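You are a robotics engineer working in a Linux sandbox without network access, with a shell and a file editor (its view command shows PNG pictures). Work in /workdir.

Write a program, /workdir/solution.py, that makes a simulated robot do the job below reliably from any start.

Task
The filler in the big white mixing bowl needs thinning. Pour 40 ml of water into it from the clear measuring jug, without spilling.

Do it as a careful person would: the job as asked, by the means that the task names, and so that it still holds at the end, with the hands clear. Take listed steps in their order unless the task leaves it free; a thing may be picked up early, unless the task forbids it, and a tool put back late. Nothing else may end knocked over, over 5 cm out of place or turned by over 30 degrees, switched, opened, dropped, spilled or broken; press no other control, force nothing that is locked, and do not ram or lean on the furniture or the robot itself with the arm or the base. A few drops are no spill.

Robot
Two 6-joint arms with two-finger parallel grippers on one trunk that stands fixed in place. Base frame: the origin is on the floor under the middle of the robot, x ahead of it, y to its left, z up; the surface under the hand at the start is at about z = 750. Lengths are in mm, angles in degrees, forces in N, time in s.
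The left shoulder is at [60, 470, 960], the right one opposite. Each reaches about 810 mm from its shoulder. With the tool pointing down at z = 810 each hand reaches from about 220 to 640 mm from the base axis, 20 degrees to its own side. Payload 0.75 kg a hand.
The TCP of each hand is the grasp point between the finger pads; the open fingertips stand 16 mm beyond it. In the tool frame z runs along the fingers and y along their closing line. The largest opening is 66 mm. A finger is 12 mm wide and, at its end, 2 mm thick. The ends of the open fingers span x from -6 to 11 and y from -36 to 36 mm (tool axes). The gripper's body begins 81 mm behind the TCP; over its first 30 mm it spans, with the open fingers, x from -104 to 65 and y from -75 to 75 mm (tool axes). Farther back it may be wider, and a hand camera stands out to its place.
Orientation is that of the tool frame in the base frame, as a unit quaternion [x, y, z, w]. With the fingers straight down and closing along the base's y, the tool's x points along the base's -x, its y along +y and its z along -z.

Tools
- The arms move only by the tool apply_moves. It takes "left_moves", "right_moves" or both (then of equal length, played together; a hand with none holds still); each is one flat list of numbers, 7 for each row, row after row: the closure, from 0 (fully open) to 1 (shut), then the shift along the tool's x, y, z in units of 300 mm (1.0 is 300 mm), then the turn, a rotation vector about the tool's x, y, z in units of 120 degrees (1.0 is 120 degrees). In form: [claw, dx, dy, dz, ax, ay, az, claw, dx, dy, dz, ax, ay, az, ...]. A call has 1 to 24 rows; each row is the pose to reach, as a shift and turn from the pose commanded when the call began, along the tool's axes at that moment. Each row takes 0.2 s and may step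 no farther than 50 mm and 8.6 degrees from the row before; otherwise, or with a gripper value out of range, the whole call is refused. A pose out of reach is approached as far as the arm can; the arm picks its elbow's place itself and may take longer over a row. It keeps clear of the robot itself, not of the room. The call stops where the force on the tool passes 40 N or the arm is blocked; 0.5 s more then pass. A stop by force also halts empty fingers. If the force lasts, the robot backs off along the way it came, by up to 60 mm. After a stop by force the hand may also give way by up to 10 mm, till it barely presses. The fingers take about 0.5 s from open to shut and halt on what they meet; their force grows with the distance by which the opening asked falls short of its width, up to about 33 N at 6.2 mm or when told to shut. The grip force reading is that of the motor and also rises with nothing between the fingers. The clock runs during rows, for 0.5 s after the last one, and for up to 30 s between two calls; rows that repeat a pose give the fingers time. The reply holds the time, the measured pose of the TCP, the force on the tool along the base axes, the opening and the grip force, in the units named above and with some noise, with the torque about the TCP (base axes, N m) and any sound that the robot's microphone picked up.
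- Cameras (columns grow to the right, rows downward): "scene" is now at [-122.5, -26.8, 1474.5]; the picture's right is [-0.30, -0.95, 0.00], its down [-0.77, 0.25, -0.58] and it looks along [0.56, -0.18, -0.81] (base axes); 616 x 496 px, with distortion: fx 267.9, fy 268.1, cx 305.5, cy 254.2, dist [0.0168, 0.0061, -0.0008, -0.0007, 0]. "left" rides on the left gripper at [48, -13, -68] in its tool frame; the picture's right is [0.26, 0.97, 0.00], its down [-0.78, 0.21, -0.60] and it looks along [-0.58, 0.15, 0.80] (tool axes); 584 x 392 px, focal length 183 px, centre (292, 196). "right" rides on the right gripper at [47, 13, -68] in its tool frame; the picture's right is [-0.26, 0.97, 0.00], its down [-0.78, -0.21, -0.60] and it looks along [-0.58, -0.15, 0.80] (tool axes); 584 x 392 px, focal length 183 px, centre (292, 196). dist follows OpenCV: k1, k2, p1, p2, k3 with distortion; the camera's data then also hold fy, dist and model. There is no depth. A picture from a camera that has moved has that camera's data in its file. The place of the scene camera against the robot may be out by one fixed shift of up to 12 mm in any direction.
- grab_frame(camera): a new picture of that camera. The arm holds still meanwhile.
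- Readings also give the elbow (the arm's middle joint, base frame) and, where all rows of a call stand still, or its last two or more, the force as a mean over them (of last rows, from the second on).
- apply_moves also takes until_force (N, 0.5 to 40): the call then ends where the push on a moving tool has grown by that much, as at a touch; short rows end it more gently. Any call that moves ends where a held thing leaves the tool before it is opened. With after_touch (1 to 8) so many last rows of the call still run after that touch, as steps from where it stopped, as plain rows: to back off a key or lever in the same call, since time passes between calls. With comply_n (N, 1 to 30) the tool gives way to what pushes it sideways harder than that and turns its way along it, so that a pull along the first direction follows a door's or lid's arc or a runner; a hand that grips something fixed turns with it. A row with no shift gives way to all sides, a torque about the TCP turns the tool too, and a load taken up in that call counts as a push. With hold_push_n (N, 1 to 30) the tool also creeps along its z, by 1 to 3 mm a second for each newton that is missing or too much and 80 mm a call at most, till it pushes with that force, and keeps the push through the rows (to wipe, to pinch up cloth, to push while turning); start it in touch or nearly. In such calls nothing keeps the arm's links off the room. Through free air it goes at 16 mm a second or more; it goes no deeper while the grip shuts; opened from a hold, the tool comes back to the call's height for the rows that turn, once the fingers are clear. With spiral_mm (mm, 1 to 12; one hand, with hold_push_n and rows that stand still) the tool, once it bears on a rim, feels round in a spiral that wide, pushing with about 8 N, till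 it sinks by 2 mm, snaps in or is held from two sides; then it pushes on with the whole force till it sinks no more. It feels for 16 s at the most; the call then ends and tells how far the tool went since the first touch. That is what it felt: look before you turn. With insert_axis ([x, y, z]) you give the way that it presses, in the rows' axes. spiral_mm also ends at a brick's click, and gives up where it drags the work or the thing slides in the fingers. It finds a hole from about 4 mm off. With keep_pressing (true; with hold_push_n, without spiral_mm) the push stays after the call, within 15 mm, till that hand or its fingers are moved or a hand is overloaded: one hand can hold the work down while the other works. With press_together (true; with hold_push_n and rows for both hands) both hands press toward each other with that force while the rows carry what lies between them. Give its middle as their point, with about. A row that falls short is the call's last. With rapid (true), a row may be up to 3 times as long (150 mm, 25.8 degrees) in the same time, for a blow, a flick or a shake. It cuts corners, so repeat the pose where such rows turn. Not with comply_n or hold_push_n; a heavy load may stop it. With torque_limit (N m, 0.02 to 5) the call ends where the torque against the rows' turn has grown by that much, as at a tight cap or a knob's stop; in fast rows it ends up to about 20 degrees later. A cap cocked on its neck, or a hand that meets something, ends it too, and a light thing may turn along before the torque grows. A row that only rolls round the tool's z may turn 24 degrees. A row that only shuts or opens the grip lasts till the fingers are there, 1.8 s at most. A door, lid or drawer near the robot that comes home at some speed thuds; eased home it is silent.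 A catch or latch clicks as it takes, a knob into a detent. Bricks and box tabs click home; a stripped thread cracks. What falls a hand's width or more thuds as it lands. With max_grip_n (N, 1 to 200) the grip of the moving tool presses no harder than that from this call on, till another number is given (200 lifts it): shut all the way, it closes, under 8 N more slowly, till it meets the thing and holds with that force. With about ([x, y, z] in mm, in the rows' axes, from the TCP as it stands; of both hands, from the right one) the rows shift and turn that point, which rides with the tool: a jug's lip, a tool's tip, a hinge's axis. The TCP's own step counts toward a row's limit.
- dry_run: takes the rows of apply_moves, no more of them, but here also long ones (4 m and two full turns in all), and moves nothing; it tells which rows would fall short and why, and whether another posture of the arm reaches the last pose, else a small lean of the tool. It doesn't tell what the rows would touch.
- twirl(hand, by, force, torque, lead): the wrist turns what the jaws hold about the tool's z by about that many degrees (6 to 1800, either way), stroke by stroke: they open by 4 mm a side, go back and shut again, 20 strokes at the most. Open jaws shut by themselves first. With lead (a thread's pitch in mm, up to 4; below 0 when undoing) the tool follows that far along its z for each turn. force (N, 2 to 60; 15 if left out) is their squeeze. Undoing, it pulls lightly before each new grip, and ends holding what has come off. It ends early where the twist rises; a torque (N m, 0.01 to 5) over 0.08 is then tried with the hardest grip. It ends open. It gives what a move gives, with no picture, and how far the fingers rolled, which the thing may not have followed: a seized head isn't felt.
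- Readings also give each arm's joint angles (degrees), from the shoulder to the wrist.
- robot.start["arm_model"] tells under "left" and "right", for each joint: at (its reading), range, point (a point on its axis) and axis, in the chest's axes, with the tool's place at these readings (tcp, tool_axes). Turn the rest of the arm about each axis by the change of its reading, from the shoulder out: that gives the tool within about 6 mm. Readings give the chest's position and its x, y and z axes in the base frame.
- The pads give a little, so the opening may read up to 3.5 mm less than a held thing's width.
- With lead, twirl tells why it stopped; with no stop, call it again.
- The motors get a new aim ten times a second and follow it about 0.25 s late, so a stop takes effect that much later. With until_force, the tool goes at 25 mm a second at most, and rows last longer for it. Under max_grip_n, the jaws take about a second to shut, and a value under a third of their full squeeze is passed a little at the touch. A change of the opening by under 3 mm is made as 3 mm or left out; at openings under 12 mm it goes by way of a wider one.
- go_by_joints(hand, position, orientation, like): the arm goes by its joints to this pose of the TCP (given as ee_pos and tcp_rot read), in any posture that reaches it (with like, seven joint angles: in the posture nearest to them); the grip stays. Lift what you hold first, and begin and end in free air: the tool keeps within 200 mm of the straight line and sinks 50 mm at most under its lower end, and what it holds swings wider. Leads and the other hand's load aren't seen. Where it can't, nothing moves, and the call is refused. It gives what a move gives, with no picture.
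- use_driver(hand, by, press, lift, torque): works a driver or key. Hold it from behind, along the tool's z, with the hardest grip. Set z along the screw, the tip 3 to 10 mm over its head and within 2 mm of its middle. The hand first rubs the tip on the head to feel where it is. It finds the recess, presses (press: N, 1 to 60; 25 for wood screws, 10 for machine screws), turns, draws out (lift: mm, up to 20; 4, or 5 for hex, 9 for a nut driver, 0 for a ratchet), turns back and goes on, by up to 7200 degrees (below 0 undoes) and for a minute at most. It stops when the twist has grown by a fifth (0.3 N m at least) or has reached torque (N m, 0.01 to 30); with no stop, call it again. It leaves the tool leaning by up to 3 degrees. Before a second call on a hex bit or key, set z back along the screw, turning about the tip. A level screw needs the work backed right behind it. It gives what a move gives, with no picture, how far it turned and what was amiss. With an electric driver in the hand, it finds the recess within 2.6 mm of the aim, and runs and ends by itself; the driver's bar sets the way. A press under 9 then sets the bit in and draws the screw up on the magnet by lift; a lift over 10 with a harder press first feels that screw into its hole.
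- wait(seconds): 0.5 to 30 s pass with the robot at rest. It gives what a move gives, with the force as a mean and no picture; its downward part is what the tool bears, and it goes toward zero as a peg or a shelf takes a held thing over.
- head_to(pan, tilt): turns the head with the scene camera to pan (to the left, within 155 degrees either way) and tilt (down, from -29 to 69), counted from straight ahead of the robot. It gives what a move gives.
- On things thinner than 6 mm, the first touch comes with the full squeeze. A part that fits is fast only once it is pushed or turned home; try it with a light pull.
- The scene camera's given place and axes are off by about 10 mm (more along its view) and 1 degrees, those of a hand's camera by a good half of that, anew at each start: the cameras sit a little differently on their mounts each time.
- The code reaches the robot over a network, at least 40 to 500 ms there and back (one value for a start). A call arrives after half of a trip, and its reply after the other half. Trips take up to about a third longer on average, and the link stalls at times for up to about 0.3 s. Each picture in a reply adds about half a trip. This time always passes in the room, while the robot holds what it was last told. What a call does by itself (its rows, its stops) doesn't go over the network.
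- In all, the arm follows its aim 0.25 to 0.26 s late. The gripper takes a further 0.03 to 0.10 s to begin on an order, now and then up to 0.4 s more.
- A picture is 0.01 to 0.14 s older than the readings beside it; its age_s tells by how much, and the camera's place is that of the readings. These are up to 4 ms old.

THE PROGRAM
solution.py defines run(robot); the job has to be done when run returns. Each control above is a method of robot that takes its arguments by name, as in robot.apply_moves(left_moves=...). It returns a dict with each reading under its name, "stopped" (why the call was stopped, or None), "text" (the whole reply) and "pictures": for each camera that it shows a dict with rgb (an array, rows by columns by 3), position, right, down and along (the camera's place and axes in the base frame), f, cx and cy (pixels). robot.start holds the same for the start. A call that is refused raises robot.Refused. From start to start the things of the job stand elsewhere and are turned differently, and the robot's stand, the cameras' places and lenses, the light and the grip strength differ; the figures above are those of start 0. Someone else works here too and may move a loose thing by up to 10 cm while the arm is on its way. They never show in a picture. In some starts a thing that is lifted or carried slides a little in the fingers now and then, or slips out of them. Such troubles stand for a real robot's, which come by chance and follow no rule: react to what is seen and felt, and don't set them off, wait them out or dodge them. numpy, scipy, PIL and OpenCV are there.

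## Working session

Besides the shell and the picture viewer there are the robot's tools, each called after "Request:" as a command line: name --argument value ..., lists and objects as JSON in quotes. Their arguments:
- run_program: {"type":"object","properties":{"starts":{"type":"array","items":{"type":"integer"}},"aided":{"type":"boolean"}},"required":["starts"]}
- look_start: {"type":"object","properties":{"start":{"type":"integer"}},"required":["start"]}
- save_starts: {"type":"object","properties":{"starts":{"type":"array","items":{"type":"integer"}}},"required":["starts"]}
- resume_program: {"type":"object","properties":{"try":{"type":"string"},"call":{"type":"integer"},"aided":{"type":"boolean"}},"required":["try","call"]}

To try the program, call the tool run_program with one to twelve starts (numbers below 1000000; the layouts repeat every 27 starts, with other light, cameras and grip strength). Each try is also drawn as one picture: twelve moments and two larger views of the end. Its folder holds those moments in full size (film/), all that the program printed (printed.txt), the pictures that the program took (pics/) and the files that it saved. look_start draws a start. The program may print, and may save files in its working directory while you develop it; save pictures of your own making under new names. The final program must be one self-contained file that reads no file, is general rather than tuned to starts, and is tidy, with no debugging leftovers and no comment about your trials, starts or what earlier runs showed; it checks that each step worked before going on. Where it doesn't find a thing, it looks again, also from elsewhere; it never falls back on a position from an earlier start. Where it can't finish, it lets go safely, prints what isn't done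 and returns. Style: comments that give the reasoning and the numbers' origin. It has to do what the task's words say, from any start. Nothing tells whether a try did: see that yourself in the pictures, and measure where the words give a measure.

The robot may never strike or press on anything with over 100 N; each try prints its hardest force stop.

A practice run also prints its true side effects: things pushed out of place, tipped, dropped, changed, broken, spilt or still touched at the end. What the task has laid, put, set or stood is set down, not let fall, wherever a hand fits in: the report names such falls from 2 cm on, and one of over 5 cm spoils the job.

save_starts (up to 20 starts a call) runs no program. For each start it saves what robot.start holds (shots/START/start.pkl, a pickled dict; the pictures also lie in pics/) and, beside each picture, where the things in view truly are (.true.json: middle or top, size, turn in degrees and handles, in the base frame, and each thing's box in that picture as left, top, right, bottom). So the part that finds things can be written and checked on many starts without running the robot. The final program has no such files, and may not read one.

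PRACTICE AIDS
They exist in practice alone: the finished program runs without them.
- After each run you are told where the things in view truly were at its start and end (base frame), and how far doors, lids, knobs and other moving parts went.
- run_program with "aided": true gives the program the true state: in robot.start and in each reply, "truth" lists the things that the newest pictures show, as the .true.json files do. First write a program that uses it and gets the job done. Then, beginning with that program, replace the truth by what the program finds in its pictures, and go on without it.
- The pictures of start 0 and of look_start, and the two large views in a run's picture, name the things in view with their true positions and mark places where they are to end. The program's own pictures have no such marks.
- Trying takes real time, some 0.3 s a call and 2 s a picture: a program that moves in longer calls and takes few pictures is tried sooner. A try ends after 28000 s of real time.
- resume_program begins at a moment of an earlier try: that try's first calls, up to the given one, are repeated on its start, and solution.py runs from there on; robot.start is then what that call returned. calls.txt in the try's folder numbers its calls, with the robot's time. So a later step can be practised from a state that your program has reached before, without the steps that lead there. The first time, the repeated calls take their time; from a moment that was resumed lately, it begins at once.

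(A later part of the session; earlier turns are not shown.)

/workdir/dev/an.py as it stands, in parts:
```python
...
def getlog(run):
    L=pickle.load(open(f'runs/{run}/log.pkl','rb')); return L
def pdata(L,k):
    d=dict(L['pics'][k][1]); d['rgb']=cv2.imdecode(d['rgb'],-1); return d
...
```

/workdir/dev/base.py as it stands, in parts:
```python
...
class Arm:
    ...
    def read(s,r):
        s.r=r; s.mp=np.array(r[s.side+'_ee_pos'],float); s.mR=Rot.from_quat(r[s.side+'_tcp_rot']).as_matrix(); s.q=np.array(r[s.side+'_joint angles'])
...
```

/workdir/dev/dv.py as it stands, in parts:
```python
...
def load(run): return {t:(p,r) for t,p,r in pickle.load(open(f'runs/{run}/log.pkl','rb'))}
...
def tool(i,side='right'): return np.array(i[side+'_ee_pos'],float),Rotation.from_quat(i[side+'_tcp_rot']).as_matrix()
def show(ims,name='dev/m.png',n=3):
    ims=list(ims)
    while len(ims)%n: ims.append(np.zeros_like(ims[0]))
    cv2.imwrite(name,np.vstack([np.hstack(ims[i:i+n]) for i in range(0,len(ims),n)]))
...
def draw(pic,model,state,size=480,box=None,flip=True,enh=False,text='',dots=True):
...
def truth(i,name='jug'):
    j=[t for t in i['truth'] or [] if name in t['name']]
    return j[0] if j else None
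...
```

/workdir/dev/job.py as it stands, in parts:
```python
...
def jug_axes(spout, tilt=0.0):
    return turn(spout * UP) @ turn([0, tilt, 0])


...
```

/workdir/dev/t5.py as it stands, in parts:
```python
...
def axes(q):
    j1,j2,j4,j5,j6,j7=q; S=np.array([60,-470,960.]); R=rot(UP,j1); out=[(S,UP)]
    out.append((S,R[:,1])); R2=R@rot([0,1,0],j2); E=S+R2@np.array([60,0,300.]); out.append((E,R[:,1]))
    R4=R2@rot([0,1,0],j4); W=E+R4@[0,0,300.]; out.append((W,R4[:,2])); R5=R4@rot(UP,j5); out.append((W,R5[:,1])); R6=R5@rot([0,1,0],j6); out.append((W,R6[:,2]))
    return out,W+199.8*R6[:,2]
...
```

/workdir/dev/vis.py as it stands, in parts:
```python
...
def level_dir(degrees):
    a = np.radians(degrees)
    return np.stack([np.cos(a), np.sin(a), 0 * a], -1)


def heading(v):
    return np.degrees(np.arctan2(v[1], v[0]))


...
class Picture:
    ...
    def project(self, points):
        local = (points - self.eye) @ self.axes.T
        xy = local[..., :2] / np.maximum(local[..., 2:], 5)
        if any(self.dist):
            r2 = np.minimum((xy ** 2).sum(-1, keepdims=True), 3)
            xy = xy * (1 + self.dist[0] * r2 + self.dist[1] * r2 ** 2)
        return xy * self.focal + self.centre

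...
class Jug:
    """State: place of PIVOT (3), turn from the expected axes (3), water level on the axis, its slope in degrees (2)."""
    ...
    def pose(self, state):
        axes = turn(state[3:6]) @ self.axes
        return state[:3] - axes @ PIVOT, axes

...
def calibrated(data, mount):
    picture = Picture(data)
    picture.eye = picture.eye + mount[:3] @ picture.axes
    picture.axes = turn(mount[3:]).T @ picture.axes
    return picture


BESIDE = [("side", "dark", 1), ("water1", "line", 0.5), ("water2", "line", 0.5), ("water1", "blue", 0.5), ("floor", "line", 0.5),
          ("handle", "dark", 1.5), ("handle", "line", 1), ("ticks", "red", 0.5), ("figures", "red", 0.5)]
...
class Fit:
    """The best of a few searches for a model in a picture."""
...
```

```bash
cd /workdir; cat dev/debug.py dev/x5.py dev/an.py dev/tip.py dev/mock.py dev/paths.py dev/base.py
```

```text
import pickle, sys, traceback
np.set_printoptions(precision=1, suppress=True, linewidth=200)
LOG = {"pics": [], "calls": [], "fits": [], "notes": []}
class Spy:
    def __init__(s, robot): s.robot = robot; s.start = robot.start; s.Refused = robot.Refused; s.last = robot.start
    def __getattr__(s, name):
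        def call(**kw):
            r = getattr(s.robot, name)(**kw)
            if name == "grab_frame":
                c = kw["camera"]; d = dict(r["pictures"][c]); d["rgb"] = cv2.imencode(".png", d["rgb"])[1]
                LOG["pics"].append((c, d, dict(s.last, truth=r.get("truth"), call=len(LOG["calls"]))))
            else:
                s.last = {k: v for k, v in r.items() if k not in ("pictures", "truth")}
            LOG["calls"].append((name, sys._getframe(1).f_code.co_name, {k: v for k, v in r.items() if k not in ("pictures", "truth")}))
            return r
        return call
_init = Fit.__init__
def _fit(s, picture, model, *a, **k):
    _init(s, picture, model, *a, **k)
    d = dict(kind=type(model).__name__, where=sys._getframe(1).f_code.co_name, pic=len(LOG["pics"]) - 1, eye=picture.eye.copy(), cam=picture.axes.copy(), state=s.state, spread=s.spread, merit=s.merit, parts=s.parts,
             model={k: v for k, v in vars(model).items() if k != "picture"})
    LOG["fits"].append(d)
Fit.__init__ = _fit
def note(*a): LOG["notes"].append((len(LOG["calls"]), len(LOG["pics"]), a))
def logged(f):
    def run(robot):
        try: f(Spy(robot))
        except Exception: print([(f.name, f.lineno) for f in traceback.extract_tb(sys.exc_info()[2])][1:], repr(sys.exc_info()[1])[:150])
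        finally: pickle.dump(LOG, open("log.pkl", "wb"))
    return run

def experiment(robot):
    job = Job(robot); arm = job.right
    seen = job.gauge(job.overview(job.survey())); note("level", job.level)
    for over, dwell in DIPS:
        job.take(seen); note("grip", job.side, arm.opening, job.hand_place, job.hand_axes, job.home)
        job.lift(); note("dip", over, *job.dip(over, dwell), job.short, arm.opening)
        job.put_back()
        seen = job.gauge(job.overview(job.home[0][:2])); note("level", job.level)
DIPS = [(1.5, 0), (4, 0), (-0.5, 0)]
run = logged(experiment)
exec(open('dev/dv.py').read())
exec(open('dev/job.py').read())
np.set_printoptions(precision=1)
def getlog(run):
    L=pickle.load(open(f'runs/{run}/log.pkl','rb')); return L
def pdata(L,k):
    d=dict(L['pics'][k][1]); d['rgb']=cv2.imdecode(d['rgb'],-1); return d
def fitpic(L,f):
    pic=Picture(pdata(L,f['pic']),gap=3 if L['pics'][f['pic']][0]=='scene' else 5); pic.eye,pic.axes=f['eye'],f['cam']
    m=object.__new__(globals()[f['kind']]); vars(m).update(f['model']); m.picture=pic; return pic,m
def vol(h): return np.pi*((47.84+10.03*h/145)**3-(47.84+10.03*3.67/145)**3)/(3*10.03/145)/1000
def inhand(L):
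    for k,(c,d,i) in enumerate(L['pics']):
        j=truth(i)
        if j and i['right_gripper_width']<20:
            P,R=tool(i); print(k,c[0],round(i['time']),(R.T@(np.array(j['centre'])-P)).round(),j.get('tilt'),j['yaw'],j['foot_top_z'][0],i['right_gripper_width'],end=' | ' if k%2 else '\n')
    print()
def fits(L,where=None):
    for n,f in enumerate(L['fits']):
        if where and f['where'] not in where: continue
        print(n,f['pic'],f['where'],L['pics'][f['pic']][0][0],f['kind'],(f['state']-f['model']['expected']),f['state'][6:].round(2).tolist() if f['kind']=='Jug' else '',round(f['merit']))
def calls(L,a,b,side='right'):
    for n,(name,w,r) in list(enumerate(L['calls']))[a:b]:
        if name!='grab_frame': print(n+1,name[:5],round(r['time']),np.array(r[side+'_ee_pos']),np.array(r[side+'_joint angles'])[[0,1,3,4,5,6]].round(),np.array(r[side+'_wrist_force']).round(),r[side+'_gripper_width'],(r['stopped'] or '')[:50])
def overlay(L,ns,n=4,size=440,**k):
    show([draw(*fitpic(L,L['fits'][i]),L['fits'][i]['state'],size=size,text=str(i),flip=L['pics'][L['fits'][i]['pic']][0]!='scene',**k) for i in ns],n=n)
def raw(L,ks,n=3):
    show([cv2.putText(cv2.cvtColor(pdata(L,k)['rgb'],cv2.COLOR_RGB2BGR)[::-1,::-1].copy(),str(k),(5,20),0,.7,(0,255,255),2) for k in ks],n=n)
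exec(open('dev/an.py').read())
R0,K,FL=47.84,10.03/145,3.67
def held(front,tilt):
    z=np.linspace(FL,145,150); r=R0+K*z
    c=np.clip(((z-front[...,None])/np.tan(np.radians(tilt))[...,None]+R0+K*front[...,None])/r,-1,1)
    return (r*r*(np.arccos(c)-c*np.sqrt(1-c*c))).mean(-1)*(145-FL)/1000
from scipy.interpolate import RectBivariateSpline
_t=np.arange(30,80,2.); _v=np.arange(60,400,20.); _f=np.arange(20,260,2.)
FRONT=RectBivariateSpline(_t,_v,[np.interp(_v,held(_f,np.full(len(_f),t)),_f) for t in _t])
def waterline(states,u,chord):
    t=np.tan(np.radians(states[:,7:8])); front=FRONT.ev(states[:,7],states[:,6])[:,None]
    level=front-t*(R0+K*front); rf=R0+K*FL
    edge=np.arccos(np.clip((FL-level)/(t*rf),-.99,.99))
    a=u*edge; z=(level+t*R0*np.cos(a))/(1-t*K*np.cos(a)); r=R0+K*z-INSET
    x=np.where(chord,rf*np.cos(edge),r*np.cos(a)); y=np.where(chord,u*rf*np.sin(edge),r*np.sin(a)); z=np.where(chord,FL,z)
    c,s=np.cos(np.radians(states[:,8:9])),np.sin(np.radians(states[:,8:9]))
    return np.stack([c*x-s*y,s*x+c*y,z],-1)
INSET=0.6
class Tipped(Jug):
    def __init__(s,picture,base,axes,V,tilt,spread,looks,water,roll=0):
        Jug.__init__(s,picture,base,axes,V,spread,looks); s.expected[7]=tilt; s.expected[8]=roll; s.water=water
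        lever=np.zeros((9,3)); lever[:3]=np.cross(np.eye(3),s.expected[:3]-(base+axes@BAR)).T*np.radians(1); lever[3:6]=np.eye(3)
        s.lever=lever
    def outline(s,picture,state):
        o=Jug.outline(s,picture,np.r_[state[:6],30,0,0])
        front=FRONT.ev(state[7],state[6]); t=np.tan(np.radians(state[7]))
        dry=(o.points[:,2]>front-t*(R0+K*front-o.points[:,0])+3)
        for k in ('points','runs','cues','parts','weights'): setattr(o,k,getattr(o,k)[dry])
        for part,cue,w in s.water:
            u={'wet1':np.linspace(0.3,1,25),'wet0':np.linspace(-.3,.3,21),'wet2':np.linspace(1,-1,17)}[part]
            o.add(part,np.c_[u,0*u,0*u],cue,w)
        return o
    def place(s,states,outline,points):
        wet=np.char.startswith(outline.parts,'wet')
        local=np.repeat(points[None],len(states),0)
        local[:,wet]=waterline(states,points[wet,0],outline.parts[wet]=='wet2')
        return (local-PIVOT)@(turn(states[:,3:6])@s.axes).transpose(0,2,1)+states[:,None,:3]
VS={('017_start1'):[256,252,250],'017_start17':[237.9,210.7,180.1,138.9,118.3]}
def cases():
    out=[]
    for run,ks in (('017_start1',[(12,256),(13,256),(21,252),(22,252),(30,250),(31,250)]),('017_start17',[(12,238),(13,238),(21,211),(22,211),(30,180),(31,180),(40,139),(49,118)]),
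                   ('018_start4',[(11,191),(24,157),(36,139)]),('018_start21',[(11,195)]),('018_start35',[(11,196),(25,195),(37,195)])):
        L=getlog(run); mount=[f for f in L['fits'] if f['kind']=='Fingers'][0]['state']
        for k,V in ks:
            g=[a for c,p,a in L['notes'] if a[0]=='grip' and p<=k][-1]; i=L['pics'][k][2]; P,R=tool(i)
            axes=R@g[4].T; base=P-axes@g[3]
            out.append(dict(name=f'{run[-7:]}:{k}',data=pdata(L,k),mount=mount,base=base,axes=axes,V=V,true=truth(i)['tilt'],read=lean(axes),tool=R))
    return out
LOOKS=[("side","dark",1),("side","line",.5),("handle","dark",.7),("handle","line",.7),("ticks","red",1),("figures","red",1),("base","dark",.3),("rim2","line",.3)]
WATER=[("wet0","line",1),("wet0","blue",.7),("wet1","line",1),("wet1","blue",.7),("wet2","line",.7)]
def model(c,pic):
    m=Tipped(pic,c['base'],c['axes'],c['V'],c['read']+2,[3,3,3,.1,.1,.1,4,3,5],LOOKS,WATER)
    z=c['tool'][:,2]; m.prior[:3,:3]+=np.outer(z,z)*10**2; m.prior+=4**2*m.lever@m.lever.T
    return m
if __name__=='__main__':
    rng=np.random.default_rng(0); ims=[]
    for c in cases():
        pic=calibrated(c['data'],c['mount']); m=model(c,pic); t0=time.time(); f=Fit(pic,m,rng,tries=3)
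        print(c['name'],'read %.1f true %d fit %.1f'%(c['read'],c['true'],f.state[7]),(f.state-m.expected),round(f.merit),round(time.time()-t0,1))
        ims.append(draw(pic,m,f.state,size=480,box=(150,180,180),text=c['name']))
    show(ims[::2][:12],n=4)
import pickle,sys,os,numpy as np
from scipy.spatial.transform import Rotation as R
sys.path.insert(0,'/workdir'); import solution
L={t:p for t,p,r in pickle.load(open('runs/006_start1/log.pkl','rb'))}
class Robot:
    class Refused(Exception): pass
    def __init__(s):
        s.start=pickle.load(open('shots/1/start.pkl','rb')); s.r={k:v for k,v in s.start.items() if k!='pictures'}
    def apply_moves(s,**k):
        for side in('left','right'):
            if side+'_moves' in k:
                rows=np.reshape(k[side+'_moves'],(-1,7)); d=np.diff(np.vstack([np.zeros(7),rows]),axis=0)
                assert len(rows)<=24 and np.linalg.norm(d[:,1:4],axis=1).max()*300<=50 and np.linalg.norm(d[:,4:],axis=1).max()*120<=8.6
                row=rows[-1]; Q=R.from_quat(s.r[side+'_tcp_rot']); s.r[side+'_ee_pos']=s.r[side+'_ee_pos']+Q.apply(row[1:4]*300); s.r[side+'_tcp_rot']=(Q*R.from_rotvec(row[4:]*120,degrees=True)).as_quat()
                s.r[side+'_gripper_width']=max(66*(1-row[0]),9.6); s.r['time']+=len(rows)*.2+.7
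        return dict(s.r,stopped=None)
    def wait(s,seconds): s.r['time']+=seconds; return dict(s.r,stopped=None)
    def head_to(s,**k): return dict(s.r,stopped=None)
    def grab_frame(s,camera):
        if camera=='scene': return {'pictures':{camera:L['scene']}}
        Q=R.from_quat(s.r[camera+'_tcp_rot']); p=dict(L['over']); p.update(position=s.r[camera+'_ee_pos']+Q.apply([47,13,-68]),right=Q.apply([-.26,.97,0]),down=Q.apply([-.78,-.21,-.6]),along=Q.apply([-.58,-.15,.8]))
        return {'pictures':{camera:p},'truth':[{'name':'jug','centre':[300,0,822]}]}
os.makedirs('/tmp/mock',exist_ok=True); r=Robot(); os.chdir('/tmp/mock'); solution.run(r); print('mock ok',r.r['time'])
import sys,json,glob,types,numpy as np
sys.path.insert(0,'/workdir'); import solution as S, pickle
from scipy.spatial.transform import Rotation as R
B={}; exec(open('dev/base.py').read(),B)
class Robot:
    def __init__(s,n):
        s.start=pickle.load(open(f'shots/{n}/start.pkl','rb')); s.r={k:v for k,v in s.start.items() if k!='pictures'}; s.tr={'left':[],'right':[]}; s.tag=''
    def apply_moves(s,**k):
        for side in('left','right'):
            if side+'_moves' in k:
                Q=R.from_quat(s.r[side+'_tcp_rot']); p=np.array(s.r[side+'_ee_pos'])
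                for row in np.reshape(k[side+'_moves'],(-1,7)):
                    P=p+Q.apply(row[1:4]*300); q=Q*R.from_rotvec(row[4:]*120,degrees=True); sol=B['ik'](side,P,q.as_matrix()); s.tr[side].append((s.tag,sol[0] if sol else np.full(6,np.nan)))
                s.r[side+'_ee_pos']=P; s.r[side+'_tcp_rot']=q.as_quat(); s.r[side+'_gripper_width']=max(66*(1-row[0]),8)
        return dict(s.r,stopped=None)
    def wait(s,seconds): return dict(s.r,stopped=None)
class F:
    def __init__(s,pic,model,*a,**k): s.model=model; s.state=model.expected; s.merit=99
S.Fit=F; S.Job.spot_bowl=lambda *a:0; S.Job.picture=lambda s,c: types.SimpleNamespace(eye=np.zeros(3))
for n in range(27):
    T={}
    for f in glob.glob(f'shots/{n}/pics/*.true.json'):
        d=json.load(open(f)); d=d if isinstance(d,list) else d.get('things',d)
        for t in d: T[t['name']]=t
    j=T['measuring jug']; base=np.array(j['centre'])-11.5*S.level_dir(j['yaw']); base[2]=750
    r=Robot(n); job=S.Job(r); job.bowl=np.r_[T['plastic mixing bowl']['centre'][:2],831]; a=job.right
    job.left.park(); a.park(); a.look_from(base+70*S.UP,200,55,290,off=17); r.tag='gauge'
    seen=job.gauge(F(0,S.Jug(job.picture(0),base,S.jug_axes(j['yaw']+180),35,np.ones(9),[]))); r.tag='take'
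    job.take(seen); job.lift(); r.tag='pour'; job.dip(3,0)
    r.tag='back'; job.put_back(); a.look_from(base+70*S.UP,200,55,290,off=17); out=''
    for tag in ('gauge','take','pour','back'):
        q=np.array([q for t,q in r.tr['right'] if t==tag]); out+=f' {tag} {q[:,2].min():.0f}<j4<{q[:,2].max():.0f} j5<{np.abs(q[:,3]).max():.0f} {q[:,4].min():.0f}<j6<{q[:,4].max():.0f} j7<{np.abs(q[:,5]).max():.0f}'
    print(n,job.side,round(job.short),out)
import numpy as np, cv2, pickle, time
from scipy.spatial.transform import Rotation as Rot
np.set_printoptions(precision=2, suppress=True, linewidth=160)
def unit(v):
    v=np.asarray(v,float); return v/np.linalg.norm(v)
def rot(axis,deg): return Rot.from_rotvec(unit(axis)*np.radians(deg)).as_matrix()
UP=np.array([0,0,1.])
def hd(deg): return np.array([np.cos(np.radians(deg)),np.sin(np.radians(deg)),0.])
def frame(z,x):
    z=unit(z); x=unit(np.asarray(x,float)-z*np.dot(x,z)); return np.column_stack([x,np.cross(z,x),z])
class Stop(Exception): pass
class Arm:
    def __init__(s,robot,side):
        s.robot=robot; s.side=side; s.read(robot.start); s.p,s.R=s.mp.copy(),s.mR.copy(); s.claw=0.
    def read(s,r):
        s.r=r; s.mp=np.array(r[s.side+'_ee_pos'],float); s.mR=Rot.from_quat(r[s.side+'_tcp_rot']).as_matrix(); s.q=np.array(r[s.side+'_joint angles'])
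    def rows(s,poses,**kw):
        out=[]
        for p,R,c in poses:
            out+= [c]+list(s.R.T@(p-s.p)/300)+list(np.degrees(Rot.from_matrix(s.R.T@R).as_rotvec())/120)
        r=s.robot.apply_moves(**{s.side+'_moves':[float(v) for v in out]},**kw)
        s.read(r); s.p,s.R,s.claw=poses[-1]
        if getattr(s,'verbose',0): print(len(poses),s.mp,'F',np.array(r[s.side+'_wrist_force']),'q',s.q[[0,1,3,4,5,6]],'e',s.mp-s.p)
        if r['stopped']:
            print('STOP',r['stopped'][:60]); s.p,s.R=s.mp.copy(),s.mR.copy(); raise Stop()
        return r
    def move(s,p=None,R=None,claw=None,step=30,turn=6,hold=0,**kw):
        p=s.p if p is None else np.array(p,float); R=s.R if R is None else R; claw=s.claw if claw is None else claw
        rv=Rot.from_matrix(s.R.T@R).as_rotvec()
        n=int(max(1,np.ceil(np.linalg.norm(p-s.p)/step),np.ceil(np.degrees(np.linalg.norm(rv))/turn)))
        poses=[(s.p+(p-s.p)*k/n,s.R@Rot.from_rotvec(rv*k/n).as_matrix(),claw) for k in range(1,n+1)]
        poses+=[poses[-1]]*hold
        for i in range(0,len(poses),24): r=s.rows(poses[i:i+24],**kw)
        return r
    def err(s):
        return s.mp-s.p, np.degrees(Rot.from_matrix(s.mR@s.R.T).as_rotvec())
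def ik(side,p,R):
    """both wrist solutions (j1,j2,j4,j5,j6,j7), or [] if out of reach"""
    sg=1 if side=='right' else -1
    w=p-199.8*R[:,2]-np.array([60,-470*sg,960.])
    h=np.degrees(np.arctan2(w[1],w[0])); r=np.hypot(w[0],w[1]); D=np.hypot(r,w[2]); a,b=305.9,300.
    c=(D*D-a*a-b*b)/(2*a*b)
    if c>=1: return []
    e=np.arccos(c); up=np.arctan2(r,w[2])-np.arctan2(b*np.sin(e),a+b*np.cos(e))
    j2=np.degrees(up)-11.31; j4=np.degrees(e)+11.31
    F=rot(UP,h)@rot([0,1,0],j2+j4)      # forearm frame, z along forearm
    M=F.T@R
    out=[]
    j5,j6,j7=Rot.from_matrix(M).as_euler('ZYZ',degrees=True)
    wrap=lambda x:(x+180)%360-180
    for q in ((j5,j6,j7),(wrap(j5+180),-j6,wrap(j7+180))):
        out.append(np.array([h*sg,j2,j4,q[0]*sg,q[1],q[2]*sg]))
    return out
LIM=np.array([[-175,175],[-104,70],[2,178],[-175,175],[-105,126],[-175,175.]])
def jugR(spout_heading,tilt=0): return rot(UP,spout_heading)@rot([0,1,0],tilt)
def heading(v): return np.degrees(np.arctan2(v[1],v[0]))
CAM={'left':np.array([48,-13,-68.]),'right':np.array([47,13,-68.])}
def look_pose(side,eye,target,off=14,xdir=-UP):
    """tool pose with the camera at eye, target 'off' degrees from tool z toward -x"""
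    F=frame(np.asarray(target,float)-eye,xdir); R=F@rot([0,1,0],off)
    return np.asarray(eye,float)-R@CAM[side],R
class Log:
    def __init__(s,robot): s.robot=robot; s.items=[]
    def snap(s,cam,tag,arm=None):
        r=s.robot.grab_frame(camera=cam)
        info={'truth':r.get('truth')}
        if arm is not None: info.update({k:v for k,v in arm.r.items() if k not in('pictures','truth')}); info['cmd']=(arm.p,arm.R)
        s.items.append((tag,dict(r['pictures'][cam]),info)); pickle.dump(s.items,open('log.pkl','wb'))
        j=[t for t in r.get('truth') or [] if 'jug' in t['name']]
        return j[0] if j else None
def servo(A,p,R,step=15,turn=3,n=2):
    """go to the pose by the readings; keeps the command offset"""
    off=getattr(A,'off',np.zeros(3)); Ro=getattr(A,'Ro',np.eye(3))
    A.move(p+off,Ro@R,step=step,turn=turn,hold=2)
    for i in range(n):
        e=p-A.mp; w=Rot.from_matrix(R@A.mR.T).as_rotvec()
        if np.linalg.norm(e)<5 and np.degrees(np.linalg.norm(w))<1: break
        off=off+0.8*e; Ro=Rot.from_rotvec(0.8*w).as_matrix()@Ro
        A.move(p+off,Ro@R,step=5,turn=1,hold=2)
    A.off,A.Ro=off,Ro
class Soft:
    """wrist-centre servo"""
    def __init__(s,A): s.A=A; s.sync()
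    def wr(s,p,R): return p-199.8*R[:,2]
    def sync(s):
        A=s.A; s.dW=s.wr(A.p,A.R)-s.wr(A.mp,A.mR); s.Ro=A.R@A.mR.T
    def cmd(s,W,R,step,turn,hold=0):
        A=s.A; W0=s.wr(A.p,A.R); R0=A.R; rv=Rot.from_matrix(R0.T@R).as_rotvec()
        n=int(max(1,np.ceil(np.linalg.norm(W-W0)/step),np.ceil(np.degrees(np.linalg.norm(rv))/turn)))
        poses=[]
        for k in range(1,n+1):
            Rk=R0@Rot.from_rotvec(rv*k/n).as_matrix(); poses.append((W0+(W-W0)*k/n+199.8*Rk[:,2],Rk,A.claw))
        poses+=[poses[-1]]*hold
        for i in range(0,len(poses),24): A.rows(poses[i:i+24])
    def go(s,p,R,step=15,turn=3,n=1,tol=5):
        A=s.A; W=s.wr(p,R); s.cmd(W+s.dW,s.Ro@R,step,turn,1)
        for i in range(n):
            e=W-s.wr(A.mp,A.mR); w=Rot.from_matrix(R@A.mR.T).as_rotvec()
            if np.linalg.norm(e)<tol and np.degrees(np.linalg.norm(w))<1: break
            s.dW=s.dW+0.8*e; s.Ro=Rot.from_rotvec(0.8*w).as_matrix()@s.Ro
            s.cmd(W+s.dW,s.Ro@R,5,1,1)
```

```bash
cd /workdir; cat dev/dv.py; cat dev/job_old.py | sed -n 100,270p; ls runs; for r in runs/018*; do echo $r; cat $r/printed.txt | tail -5; done
```

```text
import pickle,sys,time,json,glob
exec(open('dev/vis.py').read())
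np.set_printoptions(precision=2, suppress=True, linewidth=170)
from scipy.optimize import least_squares
def load(run): return {t:(p,r) for t,p,r in pickle.load(open(f'runs/{run}/log.pkl','rb'))}
S6=[f'006_start{s}' for s in (1,2,4,7,11,14,15,18,21,23,25,26)]
def tool(i,side='right'): return np.array(i[side+'_ee_pos'],float),Rotation.from_quat(i[side+'_tcp_rot']).as_matrix()
def show(ims,name='dev/m.png',n=3):
    ims=list(ims)
    while len(ims)%n: ims.append(np.zeros_like(ims[0]))
    cv2.imwrite(name,np.vstack([np.hstack(ims[i:i+n]) for i in range(0,len(ims),n)]))
COL={'bright':(0,0,255),'finger':(0,255,255),'dark':(0,255,255),'line':(0,255,0),'blue':(255,0,255),'tint':(0,128,255),'red':(255,255,0)}
def draw(pic,model,state,size=480,box=None,flip=True,enh=False,text='',dots=True):
    o=model.outline(pic,state); uv,n=normals(pic,model,state,o); H,W=pic.rgb.shape[:2]
    if box is None:
        a=uv[(uv[:,0]>0)&(uv[:,0]<W)&(uv[:,1]>0)&(uv[:,1]<H)]
        if len(a)<2: a=np.array([[0,0],[W,H]])
        c=(a.min(0)+a.max(0))/2; h=(a.max(0)-a.min(0)).max()/2+8
    else: c=np.array(box[:2]); h=box[2]
    s=size/(2*h)*(-1 if flip else 1); M=np.array([[s,0,size/2-s*c[0]],[0,s,size/2-s*c[1]]])
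    im=cv2.warpAffine(cv2.cvtColor(pic.rgb,cv2.COLOR_RGB2BGR),M,(size,size),flags=cv2.INTER_CUBIC)
    if enh: im=np.clip(128+2.5*(im.astype(np.float32)-cv2.GaussianBlur(im,(0,0),25)),0,255).astype(np.uint8)
    for q,cue in zip(uv@M[:,:2].T+M[:,2],o.cues):
        if dots and np.abs(q).max()<5000: cv2.circle(im,(int(q[0]*16),int(q[1]*16)),20,COL[cue],-1,cv2.LINE_AA,4)
    cv2.putText(im,text,(4,16),0,0.55,(0,0,255),2)
    return im
def truth(i,name='jug'):
    j=[t for t in i['truth'] or [] if name in t['name']]
    return j[0] if j else None
def jaxes(spout,tilt=0): return turn(UP*spout)@turn([0,tilt,0])
def jtruth(i):
    j=truth(i); R=jaxes(j['yaw']+180); return np.array(j['centre'])-R@[-11.5,0,72.5],R
def mount(p,i,rng):
    pic=Picture(p); m=Fingers(pic,*tool(i),i['right_gripper_width'])
    return refine(pic,m,search(pic,m,m.expected,m.prior,rng,blurs=(8,8,6,6,4,4,3,3,2,2,1.3,1.3)),(3,2,1,1))[0]

    def look_from(self, target, bearing, elevation, distance, off=14, **pace):
        away = turn(bearing * UP) @ turn([0, -elevation, 0])[:, 0]
        tool = frame(-away, -UP) @ turn([0, off, 0])
        self.go(target + distance * away - tool @ CAMERA[self.side], tool, **pace)

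    def park(self):
        self.go(PARK[self.side], DOWN, step=30, swing=5, rounds=0)


INHAND = BESIDE + [("water1", "blue", 0.5), ("water2", "blue", 0.5)]
GAUGE = HELD + [("figures", "red", 1), ("rim1", "line", .5), ("rim2", "line", .5), ("base", "dark", .5)]


class Job:
    def __init__(self, robot):
        self.robot, self.rng = robot, np.random.default_rng(0)
        self.left, self.right = Arm(robot, "left"), Arm(robot, "right")
        self.mount, self.level = np.zeros(6), 35.0

    def picture(self, camera):
        data = self.robot.grab_frame(camera=camera)["pictures"][camera]
        if camera == "right":
            return calibrated(data, self.mount)
        return Picture(data, gap=3 if camera == "scene" else 5)

    def spot_bowl(self, picture, middle, reach):
        place = scan(picture, lambda place: Bowl([*place, RIM], [5, 5, 1]), middle, reach)[0][1]
        start = np.r_[place, RIM]
        model = Bowl(start, np.full(3, 4.0))
        model.prior += np.outer(start - picture.eye, start - picture.eye) * 0.04 ** 2
        return Fit(picture, model, self.rng, widest=2)

    def survey(self):
        self.left.park()
        self.right.park()
        self.robot.head_to(pan=-4, tilt=50)
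        picture = self.picture("scene")
        self.bowl = self.spot_bowl(picture, np.array([600.0, -80.0]), 300).state
        found = scan(picture, lambda place: Jug(picture, np.r_[place, TABLE], np.eye(3), 35, np.ones(9), ABOVE), np.array([400.0, -50.0]), 300)
        return found[0][1]

    def overview(self, place):
        arm = self.right
        arm.look_from(np.r_[place, TABLE + 70], 200, 55, 290, off=17, step=30, swing=5, rounds=1, within=10)
        picture = self.picture("right")
        fingers = Fit(picture, Fingers(picture, arm.tcp, arm.tool, arm.opening), self.rng)
        self.mount = self.mount + fingers.state
        picture.eye = picture.eye + fingers.state[:3] @ picture.axes
        picture.axes = turn(fingers.state[3:]).T @ picture.axes
        place = scan(picture, lambda place: Jug(picture, np.r_[place, TABLE], np.eye(3), 35, np.ones(9), ABOVE), place, 120, blur=3)[0][1]
        body = Fit(picture, Jug(picture, np.r_[place, TABLE], np.eye(3), 35, [8, 8, 5, .3, .3, .1, 8, .05, .05], ABOVE, 2.0), self.rng, widest=6)
        base, axes = body.model.pose(body.state)
        spread = [2, 2, 2, .3, .3, 3, 2, .05, .05]
        turned = [Jug(picture, base, axes @ jug_axes(a), body.state[6], spread, FACING) for a in range(0, 360, 3)]
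        merits = [score(picture, model, model.expected, 1.3)[0] for model in turned]
        self.merits = merits
        axes = turned[np.argmax(merits)].axes
        return Fit(picture, Jug(picture, base, axes, body.state[6], spread, ABOVE + FACING, 0.5), self.rng, widest=3)

    def plan_grip(self, base, spout):
        handle = base + jug_axes(spout) @ BAR
        self.side = 1 if level_dir(spout + 90) @ (handle - SHOULDER) > 0 else -1
        c, s = np.cos(np.radians(28)), np.sin(np.radians(28))
        self.hand_axes = frame(np.array([0, self.side * c, -s]), -UP)
        self.hand_place = BAR + 14 * self.hand_axes[:, 2]

    def hand(self, base, axes, back=0.0):
        tool = axes @ self.hand_axes
        return base + axes @ self.hand_place - back * tool[:, 2], tool

    def jug(self):
        axes = self.right.tool @ self.hand_axes.T
        return self.right.tcp - axes @ self.hand_place, axes

    def take(self, seen):
        arm = self.right
        base, axes = seen.model.pose(seen.state)
        self.level = seen.state[6]
        self.plan_grip(base, heading(axes[:, 0]))
        axes = jug_axes(heading(axes[:, 0]))
        base = np.r_[base[:2], TABLE]
        arm.claw = 1 - 30 / 66
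        tcp, tool = self.hand(base + 110 * UP, axes, 90)
        arm.go(*drawn_in(tcp, tool @ turn([0, 35, 0])), step=25, swing=5, rounds=0)
        spread, wobble = [10, 10, 10, .3, .3, 3, 3, .05, .05], 2.5
        for back in (125, 55, 55, 55):
            arm.go(*self.hand(base, axes, back), step=12, rounds=3, within=3)
            picture = self.picture("right")
            seen = Fit(picture, Jug(picture, base, axes, self.level, spread, BESIDE, wobble), self.rng)
            base, axes = seen.model.pose(seen.state)
            spread, wobble = [3, 3, 3, .5, .5, 1, 1, .05, .05], 0.5
            if back == 55 and np.linalg.norm(self.hand(base, axes, back)[0] - arm.tcp) < 4:
                break
        arm.go(*self.hand(base, axes, 25), step=8, rounds=1, within=4)
        arm.go(*self.hand(base, axes), step=8, rounds=2, within=3)
        arm.set_jaws(0)
        self.home = base, axes
        self.home_droop = arm.droop
        self.hand_axes, self.hand_place = axes.T @ arm.tool, (arm.tcp - base) @ axes

    def carry(self, base, axes, **pace):
        self.right.go(*self.hand(base, axes), **pace)

    def swing_over(self, *there):
        """Where the hand must pass from one side of the forearm to the other, it does so high and far out."""
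        here = self.right.tcp, self.right.tool
        outward = [(wrist(*pose) - SHOULDER) * [1, 1, 0] for pose in (here, there)]
        if np.cross(outward[0], here[1][:, 2])[2] * np.cross(outward[1], there[1][:, 2])[2] < 0:
            bearing = heading(outward[0] + outward[1])
            tool = jug_axes(bearing - 90 * self.side) @ self.hand_axes
            self.right.go(SHOULDER + 470 * level_dir(bearing) + 175 * UP + WRIST * tool[:, 2], tool, rounds=0)
        self.right.go(*there, rounds=0)

    def station(self):
        if self.side > 0:
            return np.array([420.0, 20.0, 885.0]), jug_axes(-8, -6), 85
        return np.array([470.0, -110.0, 885.0]), jug_axes(100, -6), 150

    def lift(self):
        base, axes = self.home
        self.carry(base + 30 * UP, axes, step=6, rounds=1, within=8)
        self.right.go(*drawn_in(*self.hand(base + 140 * UP, axes)), rounds=1, within=10)
        self.swing_over(*self.hand(*self.station()[:2]))

    def gauge(self):
        base, axes, bearing = self.station()
        self.carry(base, axes)
        self.left.look_from(base + 25 * UP, bearing, 33, 250, step=30, swing=5, rounds=1, within=8)
        self.right.rest(2)
        self.picture("right")
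        picture = self.picture("left")
        axes = jug_axes(heading(axes[:, 0]))
        seen = Fit(picture, Jug(picture, self.right.tcp - axes @ self.hand_place, axes, self.level, [12, 12, 12, 3, 3, 4, 3, 3, 3], GAUGE, 3), self.rng, tries=4)
        fits = [seen]
        for aside, elevation in ((-14, 30), (14, 30), (0, 36)):
            base, axes = seen.model.pose(seen.state)
            self.left.look_from(base + 33 * UP, bearing + aside, elevation, 195, rounds=1, within=6)
            picture = self.picture("left")
            seen = Fit(picture, Jug(picture, base, axes, seen.state[6], [4, 4, 4, 1, 1, 1.5, 2, 2, 2], GAUGE, 1), self.rng, widest=6)
            fits.append(seen)
        self.left.look_from(base + 35 * UP, bearing, 35, 290, rounds=0)
        self.level = np.median([f.state[6] for f in fits])
        return fits

    def pour_pose(self, tilt, rise=0.0):
        """The wrist stays where it brings the lip over the bowl at 65 degrees."""
        outward = heading(self.bowl - SHOULDER)
        axes = jug_axes(outward - 70 * self.side, 65)
        centre = wrist(*self.hand(np.r_[self.bowl[:2], RIM + 90] - axes @ LIP, axes))
        reach = np.sqrt(545 ** 2 - (centre[2] + 20 - SHOULDER[2]) ** 2)
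        self.short = max(np.linalg.norm((centre - SHOULDER)[:2]) - reach, 0)
        tool = jug_axes(outward - 70 * self.side, tilt) @ self.hand_axes
        return centre - self.short * level_dir(outward) + rise * UP + WRIST * tool[:, 2], tool

    def put_back(self):
        arm = self.right
        self.left.park()
        base, axes = self.home
        hanging = axes @ turn([0, -4, 0])
        base = base + (axes - hanging) @ BAR
        self.swing_over(*drawn_in(*self.hand(base + 140 * UP, hanging)))
        self.carry(base + 70 * UP, hanging, rounds=2)
        self.carry(base + 40 * UP, hanging, step=10, rounds=0)
        try:
            arm.glide(wrist(arm.aim_tcp, arm.aim_tool) - 90 * UP, arm.aim_tool, 6, 3, 0, until_force=7)
        except Blocked:
            pass
        arm.set_jaws(30)
        arm.go(arm.tcp - 60 * arm.tool[:, 2], arm.tool, step=8, rounds=0)
        arm.go(arm.tcp - 60 * arm.tool[:, 2] + 40 * UP, arm.tool, step=15, rounds=0)
003_start0
004_start0
004_start12
005_start0
006_start1
006_start11
006_start14
006_start15
006_start18
006_start2
006_start21
006_start23
006_start25
006_start26
006_start4
006_start7
007_start0
008_start0
009_start0
010_start0
011_start1
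011_start2
012_start1
012_start2
013_start1
013_start2
014_start1
014_start2
015_start1
015_start13
015_start2
015_start22
015_start5
015_start8
016_start1
016_start13
016_start2
016_start8
017_start1
017_start17
017_start2
017_start5
018_start13
018_start21
018_start35
018_start4
runs/018_start13
runs/018_start21
[('experiment', 740), ('put_back', 685), ('carry', 619), ('go', 479), ('glide', 469), ('play', 460)] Blocked('the right arm was stopped: stopped in row 3 (right hand): the force on the tool passed its limit at 40 N (the readings are from after the sto
runs/018_start35
runs/018_start4
```

```bash
cd /workdir; cat > /tmp/a.py <<'E'
exec(open('dev/an.py').read())
import collections
names=collections.defaultdict(list)
for n in range(27):
    T={}
    for f in glob.glob(f'shots/{n}/pics/*.true.json'):
        d=json.load(open(f)); d=d if isinstance(d,list) else d.get('things',d)
        for t in d: T[t['name']]=t
    print(n,'; '.join(f"{k[:12]} {np.array(t.get('centre',t.get('top',[0,0,0])))[:2].astype(int).tolist()} {t.get('yaw') if 'jug' in k else ''}" for k,t in T.items()))
L=getlog('018_start4')
print([(f['where'],round(L['pics'][f['pic']][2]['time'])) for f in L['fits']][:40])
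print(len(L['calls']),len(L['pics']),L['calls'][-1][2]['time'])
E
python3 /tmp/a.py; ls -la --time-style=full-iso runs/018_start4 runs/018_start35 runs/018_start13 runs/018_start21| grep -E "log.pkl|calls"
```

```text
0 measuring ju [326, -51] 95.0; plastic mixi [625, -94] ; tub lid [507, 133] 
1 measuring ju [310, -30] 109.0; plastic mixi [625, -144] ; tub lid [507, 83] ; plastic spoo [600, 59] 
2 measuring ju [311, -82] -75.0; plastic mixi [625, -194] ; tub lid [507, 33] 
3 measuring ju [322, -59] -70.0; plastic mixi [625, -144] ; tub lid [507, 83] 
4 measuring ju [317, -160] 117.0; plastic mixi [625, -194] ; tub lid [507, 33] ; plastic spoo [600, 9] 
5 measuring ju [327, -23] -76.0; plastic mixi [625, -94] ; tub lid [507, 133] ; plastic spoo [600, 109] ; plastic drop [646, 38] 
6 measuring ju [324, -166] 107.0; plastic mixi [625, -144] ; tub lid [507, 83] ; plastic spoo [600, 59] 
7 measuring ju [342, 77] -96.0; plastic mixi [625, -94] ; tub lid [507, 133] 
8 measuring ju [373, -9] 107.0; plastic mixi [675, -94] ; tub lid [557, 133] 
9 measuring ju [322, -71] -69.0; plastic mixi [625, -144] ; tub lid [507, 83] ; plastic spoo [600, 59] ; plastic drop [646, -12] 
10 measuring ju [310, -62] 100.0; plastic mixi [625, -144] ; tub lid [507, 83] ; plastic spoo [600, 59] ; plastic drop [646, -12] 
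11 measuring ju [369, 0] -176.0; plastic mixi [675, -94] ; tub lid [557, 133] ; plastic spoo [650, 109] 
12 measuring ju [329, -5] -94.0; plastic mixi [625, -94] ; tub lid [507, 133] 
13 measuring ju [365, -79] -76.0; plastic mixi [675, -194] ; tub lid [557, 33] 
14 measuring ju [317, -80] -3.0; plastic mixi [625, -194] ; tub lid [507, 33] ; plastic spoo [600, 9] ; plastic drop [646, -62] 
15 measuring ju [426, -131] 82.0; plastic mixi [725, -144] ; tub lid [607, 83] 
16 measuring ju [325, -115] -73.0; plastic mixi [625, -194] ; tub lid [507, 33] ; plastic spoo [600, 9] ; plastic drop [646, -62] 
17 measuring ju [302, 12] 89.0; plastic mixi [625, -94] ; tub lid [507, 133] ; plastic spoo [600, 109] ; plastic drop [646, 38] 
18 measuring ju [297, -91] -96.0; plastic mixi [625, -144] ; tub lid [507, 83] ; plastic spoo [600, 59] 
19 measuring ju [337, -176] 93.0; plastic mixi [625, -194] ; tub lid [507, 33] ; plastic spoo [600, 9] 
20 measuring ju [339, -57] -99.0; plastic mixi [625, -144] ; tub lid [507, 83] 
21 measuring ju [451, 78] 135.0; plastic mixi [693, -120] 
22 measuring ju [392, -81] 94.0; plastic mixi [675, -94] ; tub lid [557, 133] 
23 measuring ju [395, -144] -94.0; plastic mixi [675, -94] ; tub lid [557, 133] 
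24 measuring ju [373, -95] 93.0; plastic mixi [675, -194] ; tub lid [557, 33] 
25 measuring ju [393, -158] 85.0; plastic mixi [675, -144] ; tub lid [557, 83] 
26 measuring ju [304, 39] -82.0; plastic mixi [625, -94] ; tub lid [507, 133] 
[('spot_bowl', 6), ('overview', 11), ('overview', 11), ('overview', 11), ('gauge', 16), ('gauge', 19), ('gauge', 22), ('gauge', 26), ('gauge', 31), ('gauge', 36), ('take', 43), ('take', 48), ('spot_bowl', 81), ('overview', 126), ('overview', 126), ('gauge', 130), ('gauge', 133), ('gauge', 136), ('gauge', 139), ('gauge', 142), ('gauge', 145), ('take', 152), ('take', 154), ('spot_bowl', 182), ('overview', 226), ('overview', 226), ('gauge', 232), ('gauge', 235), ('gauge', 238), ('gauge', 242), ('gauge', 245), ('gauge', 248), ('take', 253), ('take', 258), ('spot_bowl', 285), ('overview', 329), ('overview', 329), ('gauge', 335), ('gauge', 338), ('gauge', 342)]
-rw-r--r--  1 agent agent     4304 1970-01-01 00:00:00.000000000 +0000 calls.txt
-rw-r--r--  1 agent agent 17029986 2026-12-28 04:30:34.744838644 +0000 log.pkl
-rw-r--r--  1 agent agent    1407 1970-01-01 00:00:00.000000000 +0000 calls.txt
-rw-r--r--  1 agent agent 4726416 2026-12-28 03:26:27.340698025 +0000 log.pkl
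-rw-r--r--  1 agent agent     4423 1970-01-01 00:00:00.000000000 +0000 calls.txt
-rw-r--r--  1 agent agent 17930191 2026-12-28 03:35:55.032718774 +0000 log.pkl
-rw-r--r--  1 agent agent     4537 1970-01-01 00:00:00.000000000 +0000 calls.txt
-rw-r--r--  1 agent agent 17930139 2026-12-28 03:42:53.820734080 +0000 log.pklTraceback (most recent call last):
  File "/tmp/a.py", line 12, in <module>
    print(len(L['calls']),len(L['pics']),L['calls'][-1][2]['time'])
                                         ~~~~~~~~~~~~~~~~~^^^^^^^^
KeyError: 'time'
```

View /workdir/start0/pics/000_scene.png

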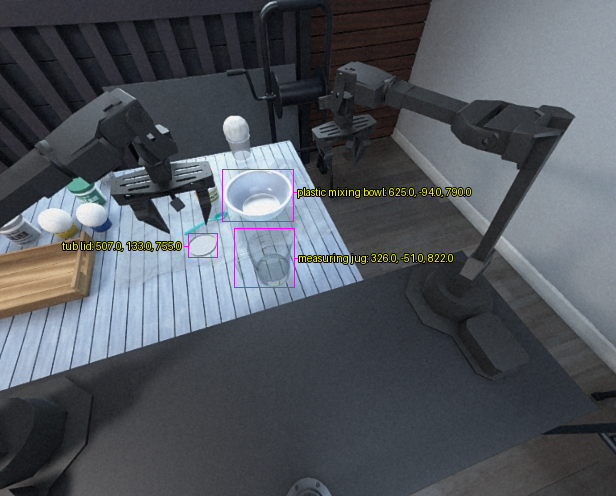

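```bash
cd /workdir; cat > /tmp/a.py <<'E'
exec(open('dev/an.py').read())
ims=[]
for n in range(27):
    s=pickle.load(open(f'shots/{n}/start.pkl','rb')); p=Picture(s['pictures']['scene']); im=cv2.cvtColor(p.rgb,cv2.COLOR_RGB2BGR).copy()
    for c,r,col in (([350,-80,750],60,(0,0,255)),([290,130,750],110,(0,255,0))):
        uv=p.project(np.array(c)+r*level_dir(np.linspace(0,360,30))); cv2.polylines(im,[uv.astype(np.int32)],True,col,1)
    c=p.project(np.array([430,20,750.])).astype(int); im=cv2.copyMakeBorder(im,200,200,200,200,0)[c[1]+200-85:c[1]+200+85,c[0]+200-135:c[0]+200+135].copy()
    cv2.putText(im,str(n),(3,15),0,.5,(0,255,255),2); ims.append(im)
show(ims,n=6)
E
python3 /tmp/a.py
```

```text
(no output)
```

View /workdir/dev/m.png

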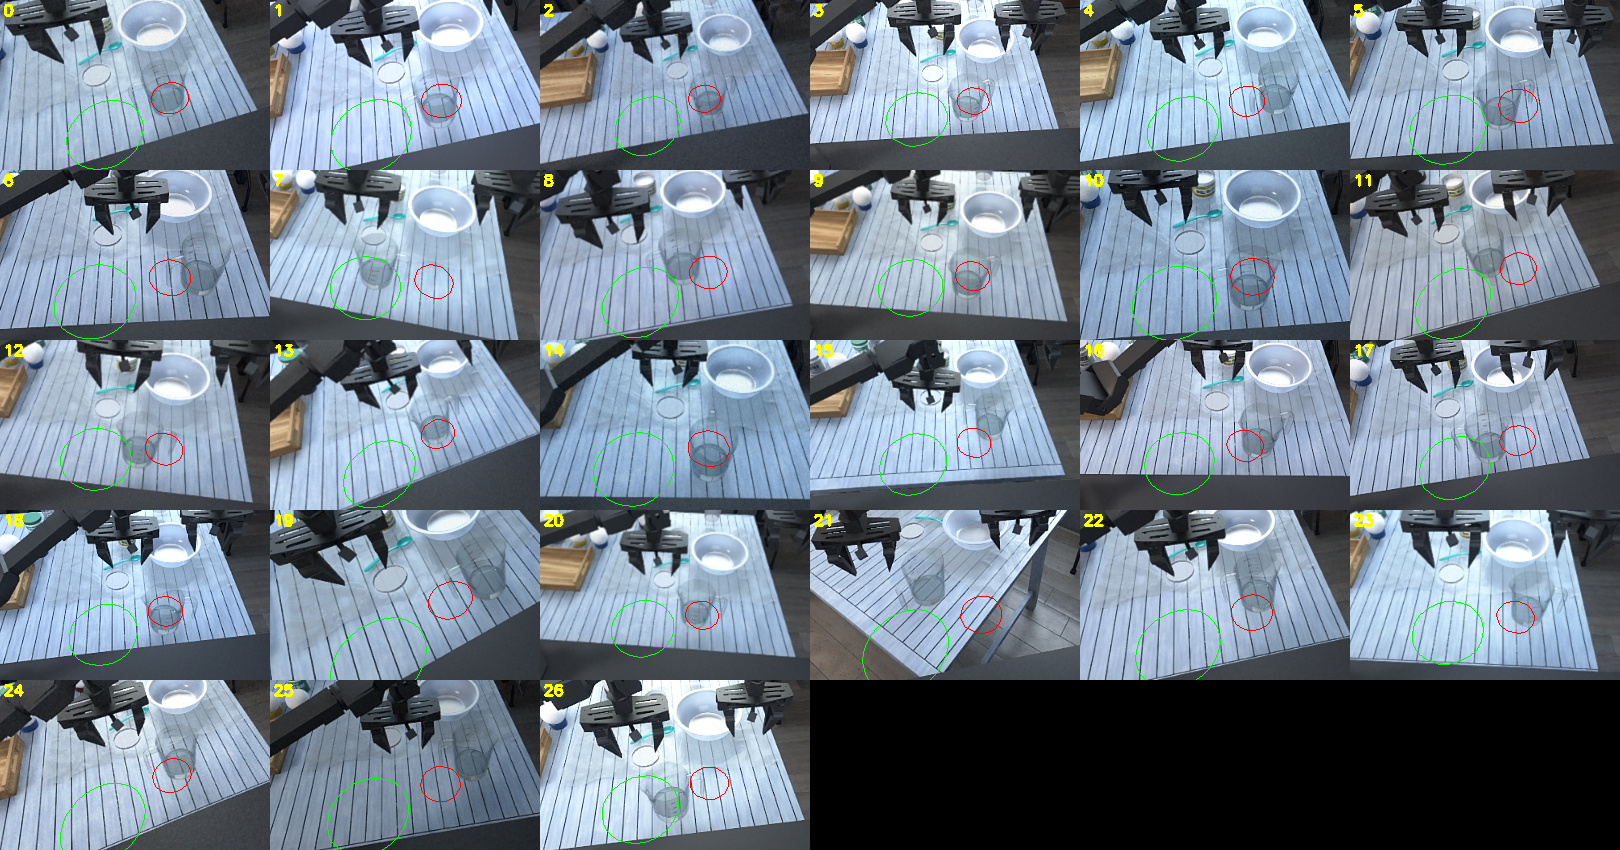

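```bash
cd /workdir; cat > /tmp/a.py <<'E'
exec(open('dev/an.py').read())
rng=np.random.default_rng(0); ims=[]
for run in ('018_start4','018_start35','018_start13'):
    L=getlog(run); mount=[f for f in L['fits'] if f['kind']=='Fingers'][0]['state']
    for k,(c,d,i) in enumerate(L['pics']):
        if L['calls'][i['call']][1]=='picture' and c=='right' and i['right_gripper_width']<20 and truth(i) and truth(i).get('tilt',0)<25:
            g=[a for c,p,a in L['notes'] if a[0]=='grip' and p<=k][-1]; P,R=tool(i); axes=R@g[4].T; base=P-axes@g[3]
            pic=calibrated(pdata(L,k),mount); m=Jug(pic,base,axes,28,[3,3,3,.1,.1,.1,3,3,3],BESIDE)
            lever=np.zeros((9,3)); lever[:3]=np.cross(np.eye(3),m.expected[:3]-P).T*np.radians(1); lever[3:6]=np.eye(3)
            m.prior+=6**2*lever@lever.T; m.prior[2,2]+=12**2
            f=Fit(pic,m,rng,tries=3); b,a=m.pose(f.state); j=truth(i)
            grip=(P-b)@a
            print(run[4:],k,'side',g[1],'dz %.0f'%(P[2]-(g[5][0]+g[5][1]@g[3])[2]),'true tilt',j.get('tilt'),'cz',j['centre'][2],'| read up',np.degrees(axes[:,2]@jug_axes(heading(axes[:,0])))[:2],'fit up',np.degrees(a[:,2]@jug_axes(heading(a[:,0])))[:2],'base z %.0f'%b[2],'grip',grip-g[3],round(f.merit))
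            ims.append(draw(pic,m,f.state,size=400,text=f'{run[9:]}:{k}'))
show(ims,n=4)
E
python3 /tmp/a.py
```

```text
start4 12 side 1 dz 10 true tilt 12 cz 829.0 | read up [-6.3 -1.4] fit up [ -7.3 -12.2] base z 763 grip [ 4.7 -4.  19.2] 26
start4 13 side 1 dz 10 true tilt 11 cz 829.0 | read up [-6.6 -1.8] fit up [-6.1 -4.5] base z 767 grip [ 3.1 -3.  10.8] 20
start4 25 side 1 dz -0 true tilt 16 cz 832.0 | read up [-5.4 -1.6] fit up [-4.8  8.9] base z 762 grip [2.1 0.2 8.1] 23
start4 37 side 1 dz 14 true tilt 9 cz 836.0 | read up [-4.3 -0.8] fit up [-0.8 -2.7] base z 762 grip [ 1.1 -2.3 12.6] 33
start4 38 side 1 dz 11 true tilt 9 cz 833.0 | read up [-4. -1.] fit up [-0.1 -1. ] base z 758 grip [ 0.8 -4.1 12.4] 31
start4 39 side 1 dz 7 true tilt 9 cz 829.0 | read up [-4.5 -1. ] fit up [-0.8 -1.1] base z 755 grip [ 1.1 -3.7 12.6] 32
start35 12 side 1 dz 0 true tilt 0 cz 823.0 | read up [0.6 3.5] fit up [4.4 2.6] base z 733 grip [  2.2 -10.9  -0.7] 36
start35 26 side 1 dz 7 true tilt 2 cz 828.0 | read up [1.5 5.1] fit up [6.1 5. ] base z 739 grip [ 2.2 -9.8 -1.7] 38
start35 38 side 1 dz 8 true tilt 3 cz 826.0 | read up [0.4 3.9] fit up [7.9 3.9] base z 736 grip [-0.8 -6.  -4.4] 33
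start13 12 side -1 dz 5 true tilt 14 cz 831.0 | read up [-6.2  0.4] fit up [-3.2 -0.5] base z 757 grip [-2.1  1.3  7. ] 21
start13 24 side -1 dz 4 true tilt 6 cz 826.0 | read up [-5.7  0.2] fit up [-3.9  6.2] base z 762 grip [-1.   9.3  0.3] 22
start13 37 side -1 dz 14 true tilt 3 cz 824.0 | read up [-5.  -0.1] fit up [-4.6  7.7] base z 769 grip [-0.7  2.8  3.1] 17
start13 38 side -1 dz 14 true tilt 3 cz 824.0 | read up [-5.  0.] fit up [-4.7  7.6] base z 769 grip [-0.9  3.1  3.1] 16
start13 39 side -1 dz 14 true tilt 3 cz 824.0 | read up [-5.1  0.2] fit up [-4.5  7.3] base z 766 grip [-1.   5.4  6.2] 20
```

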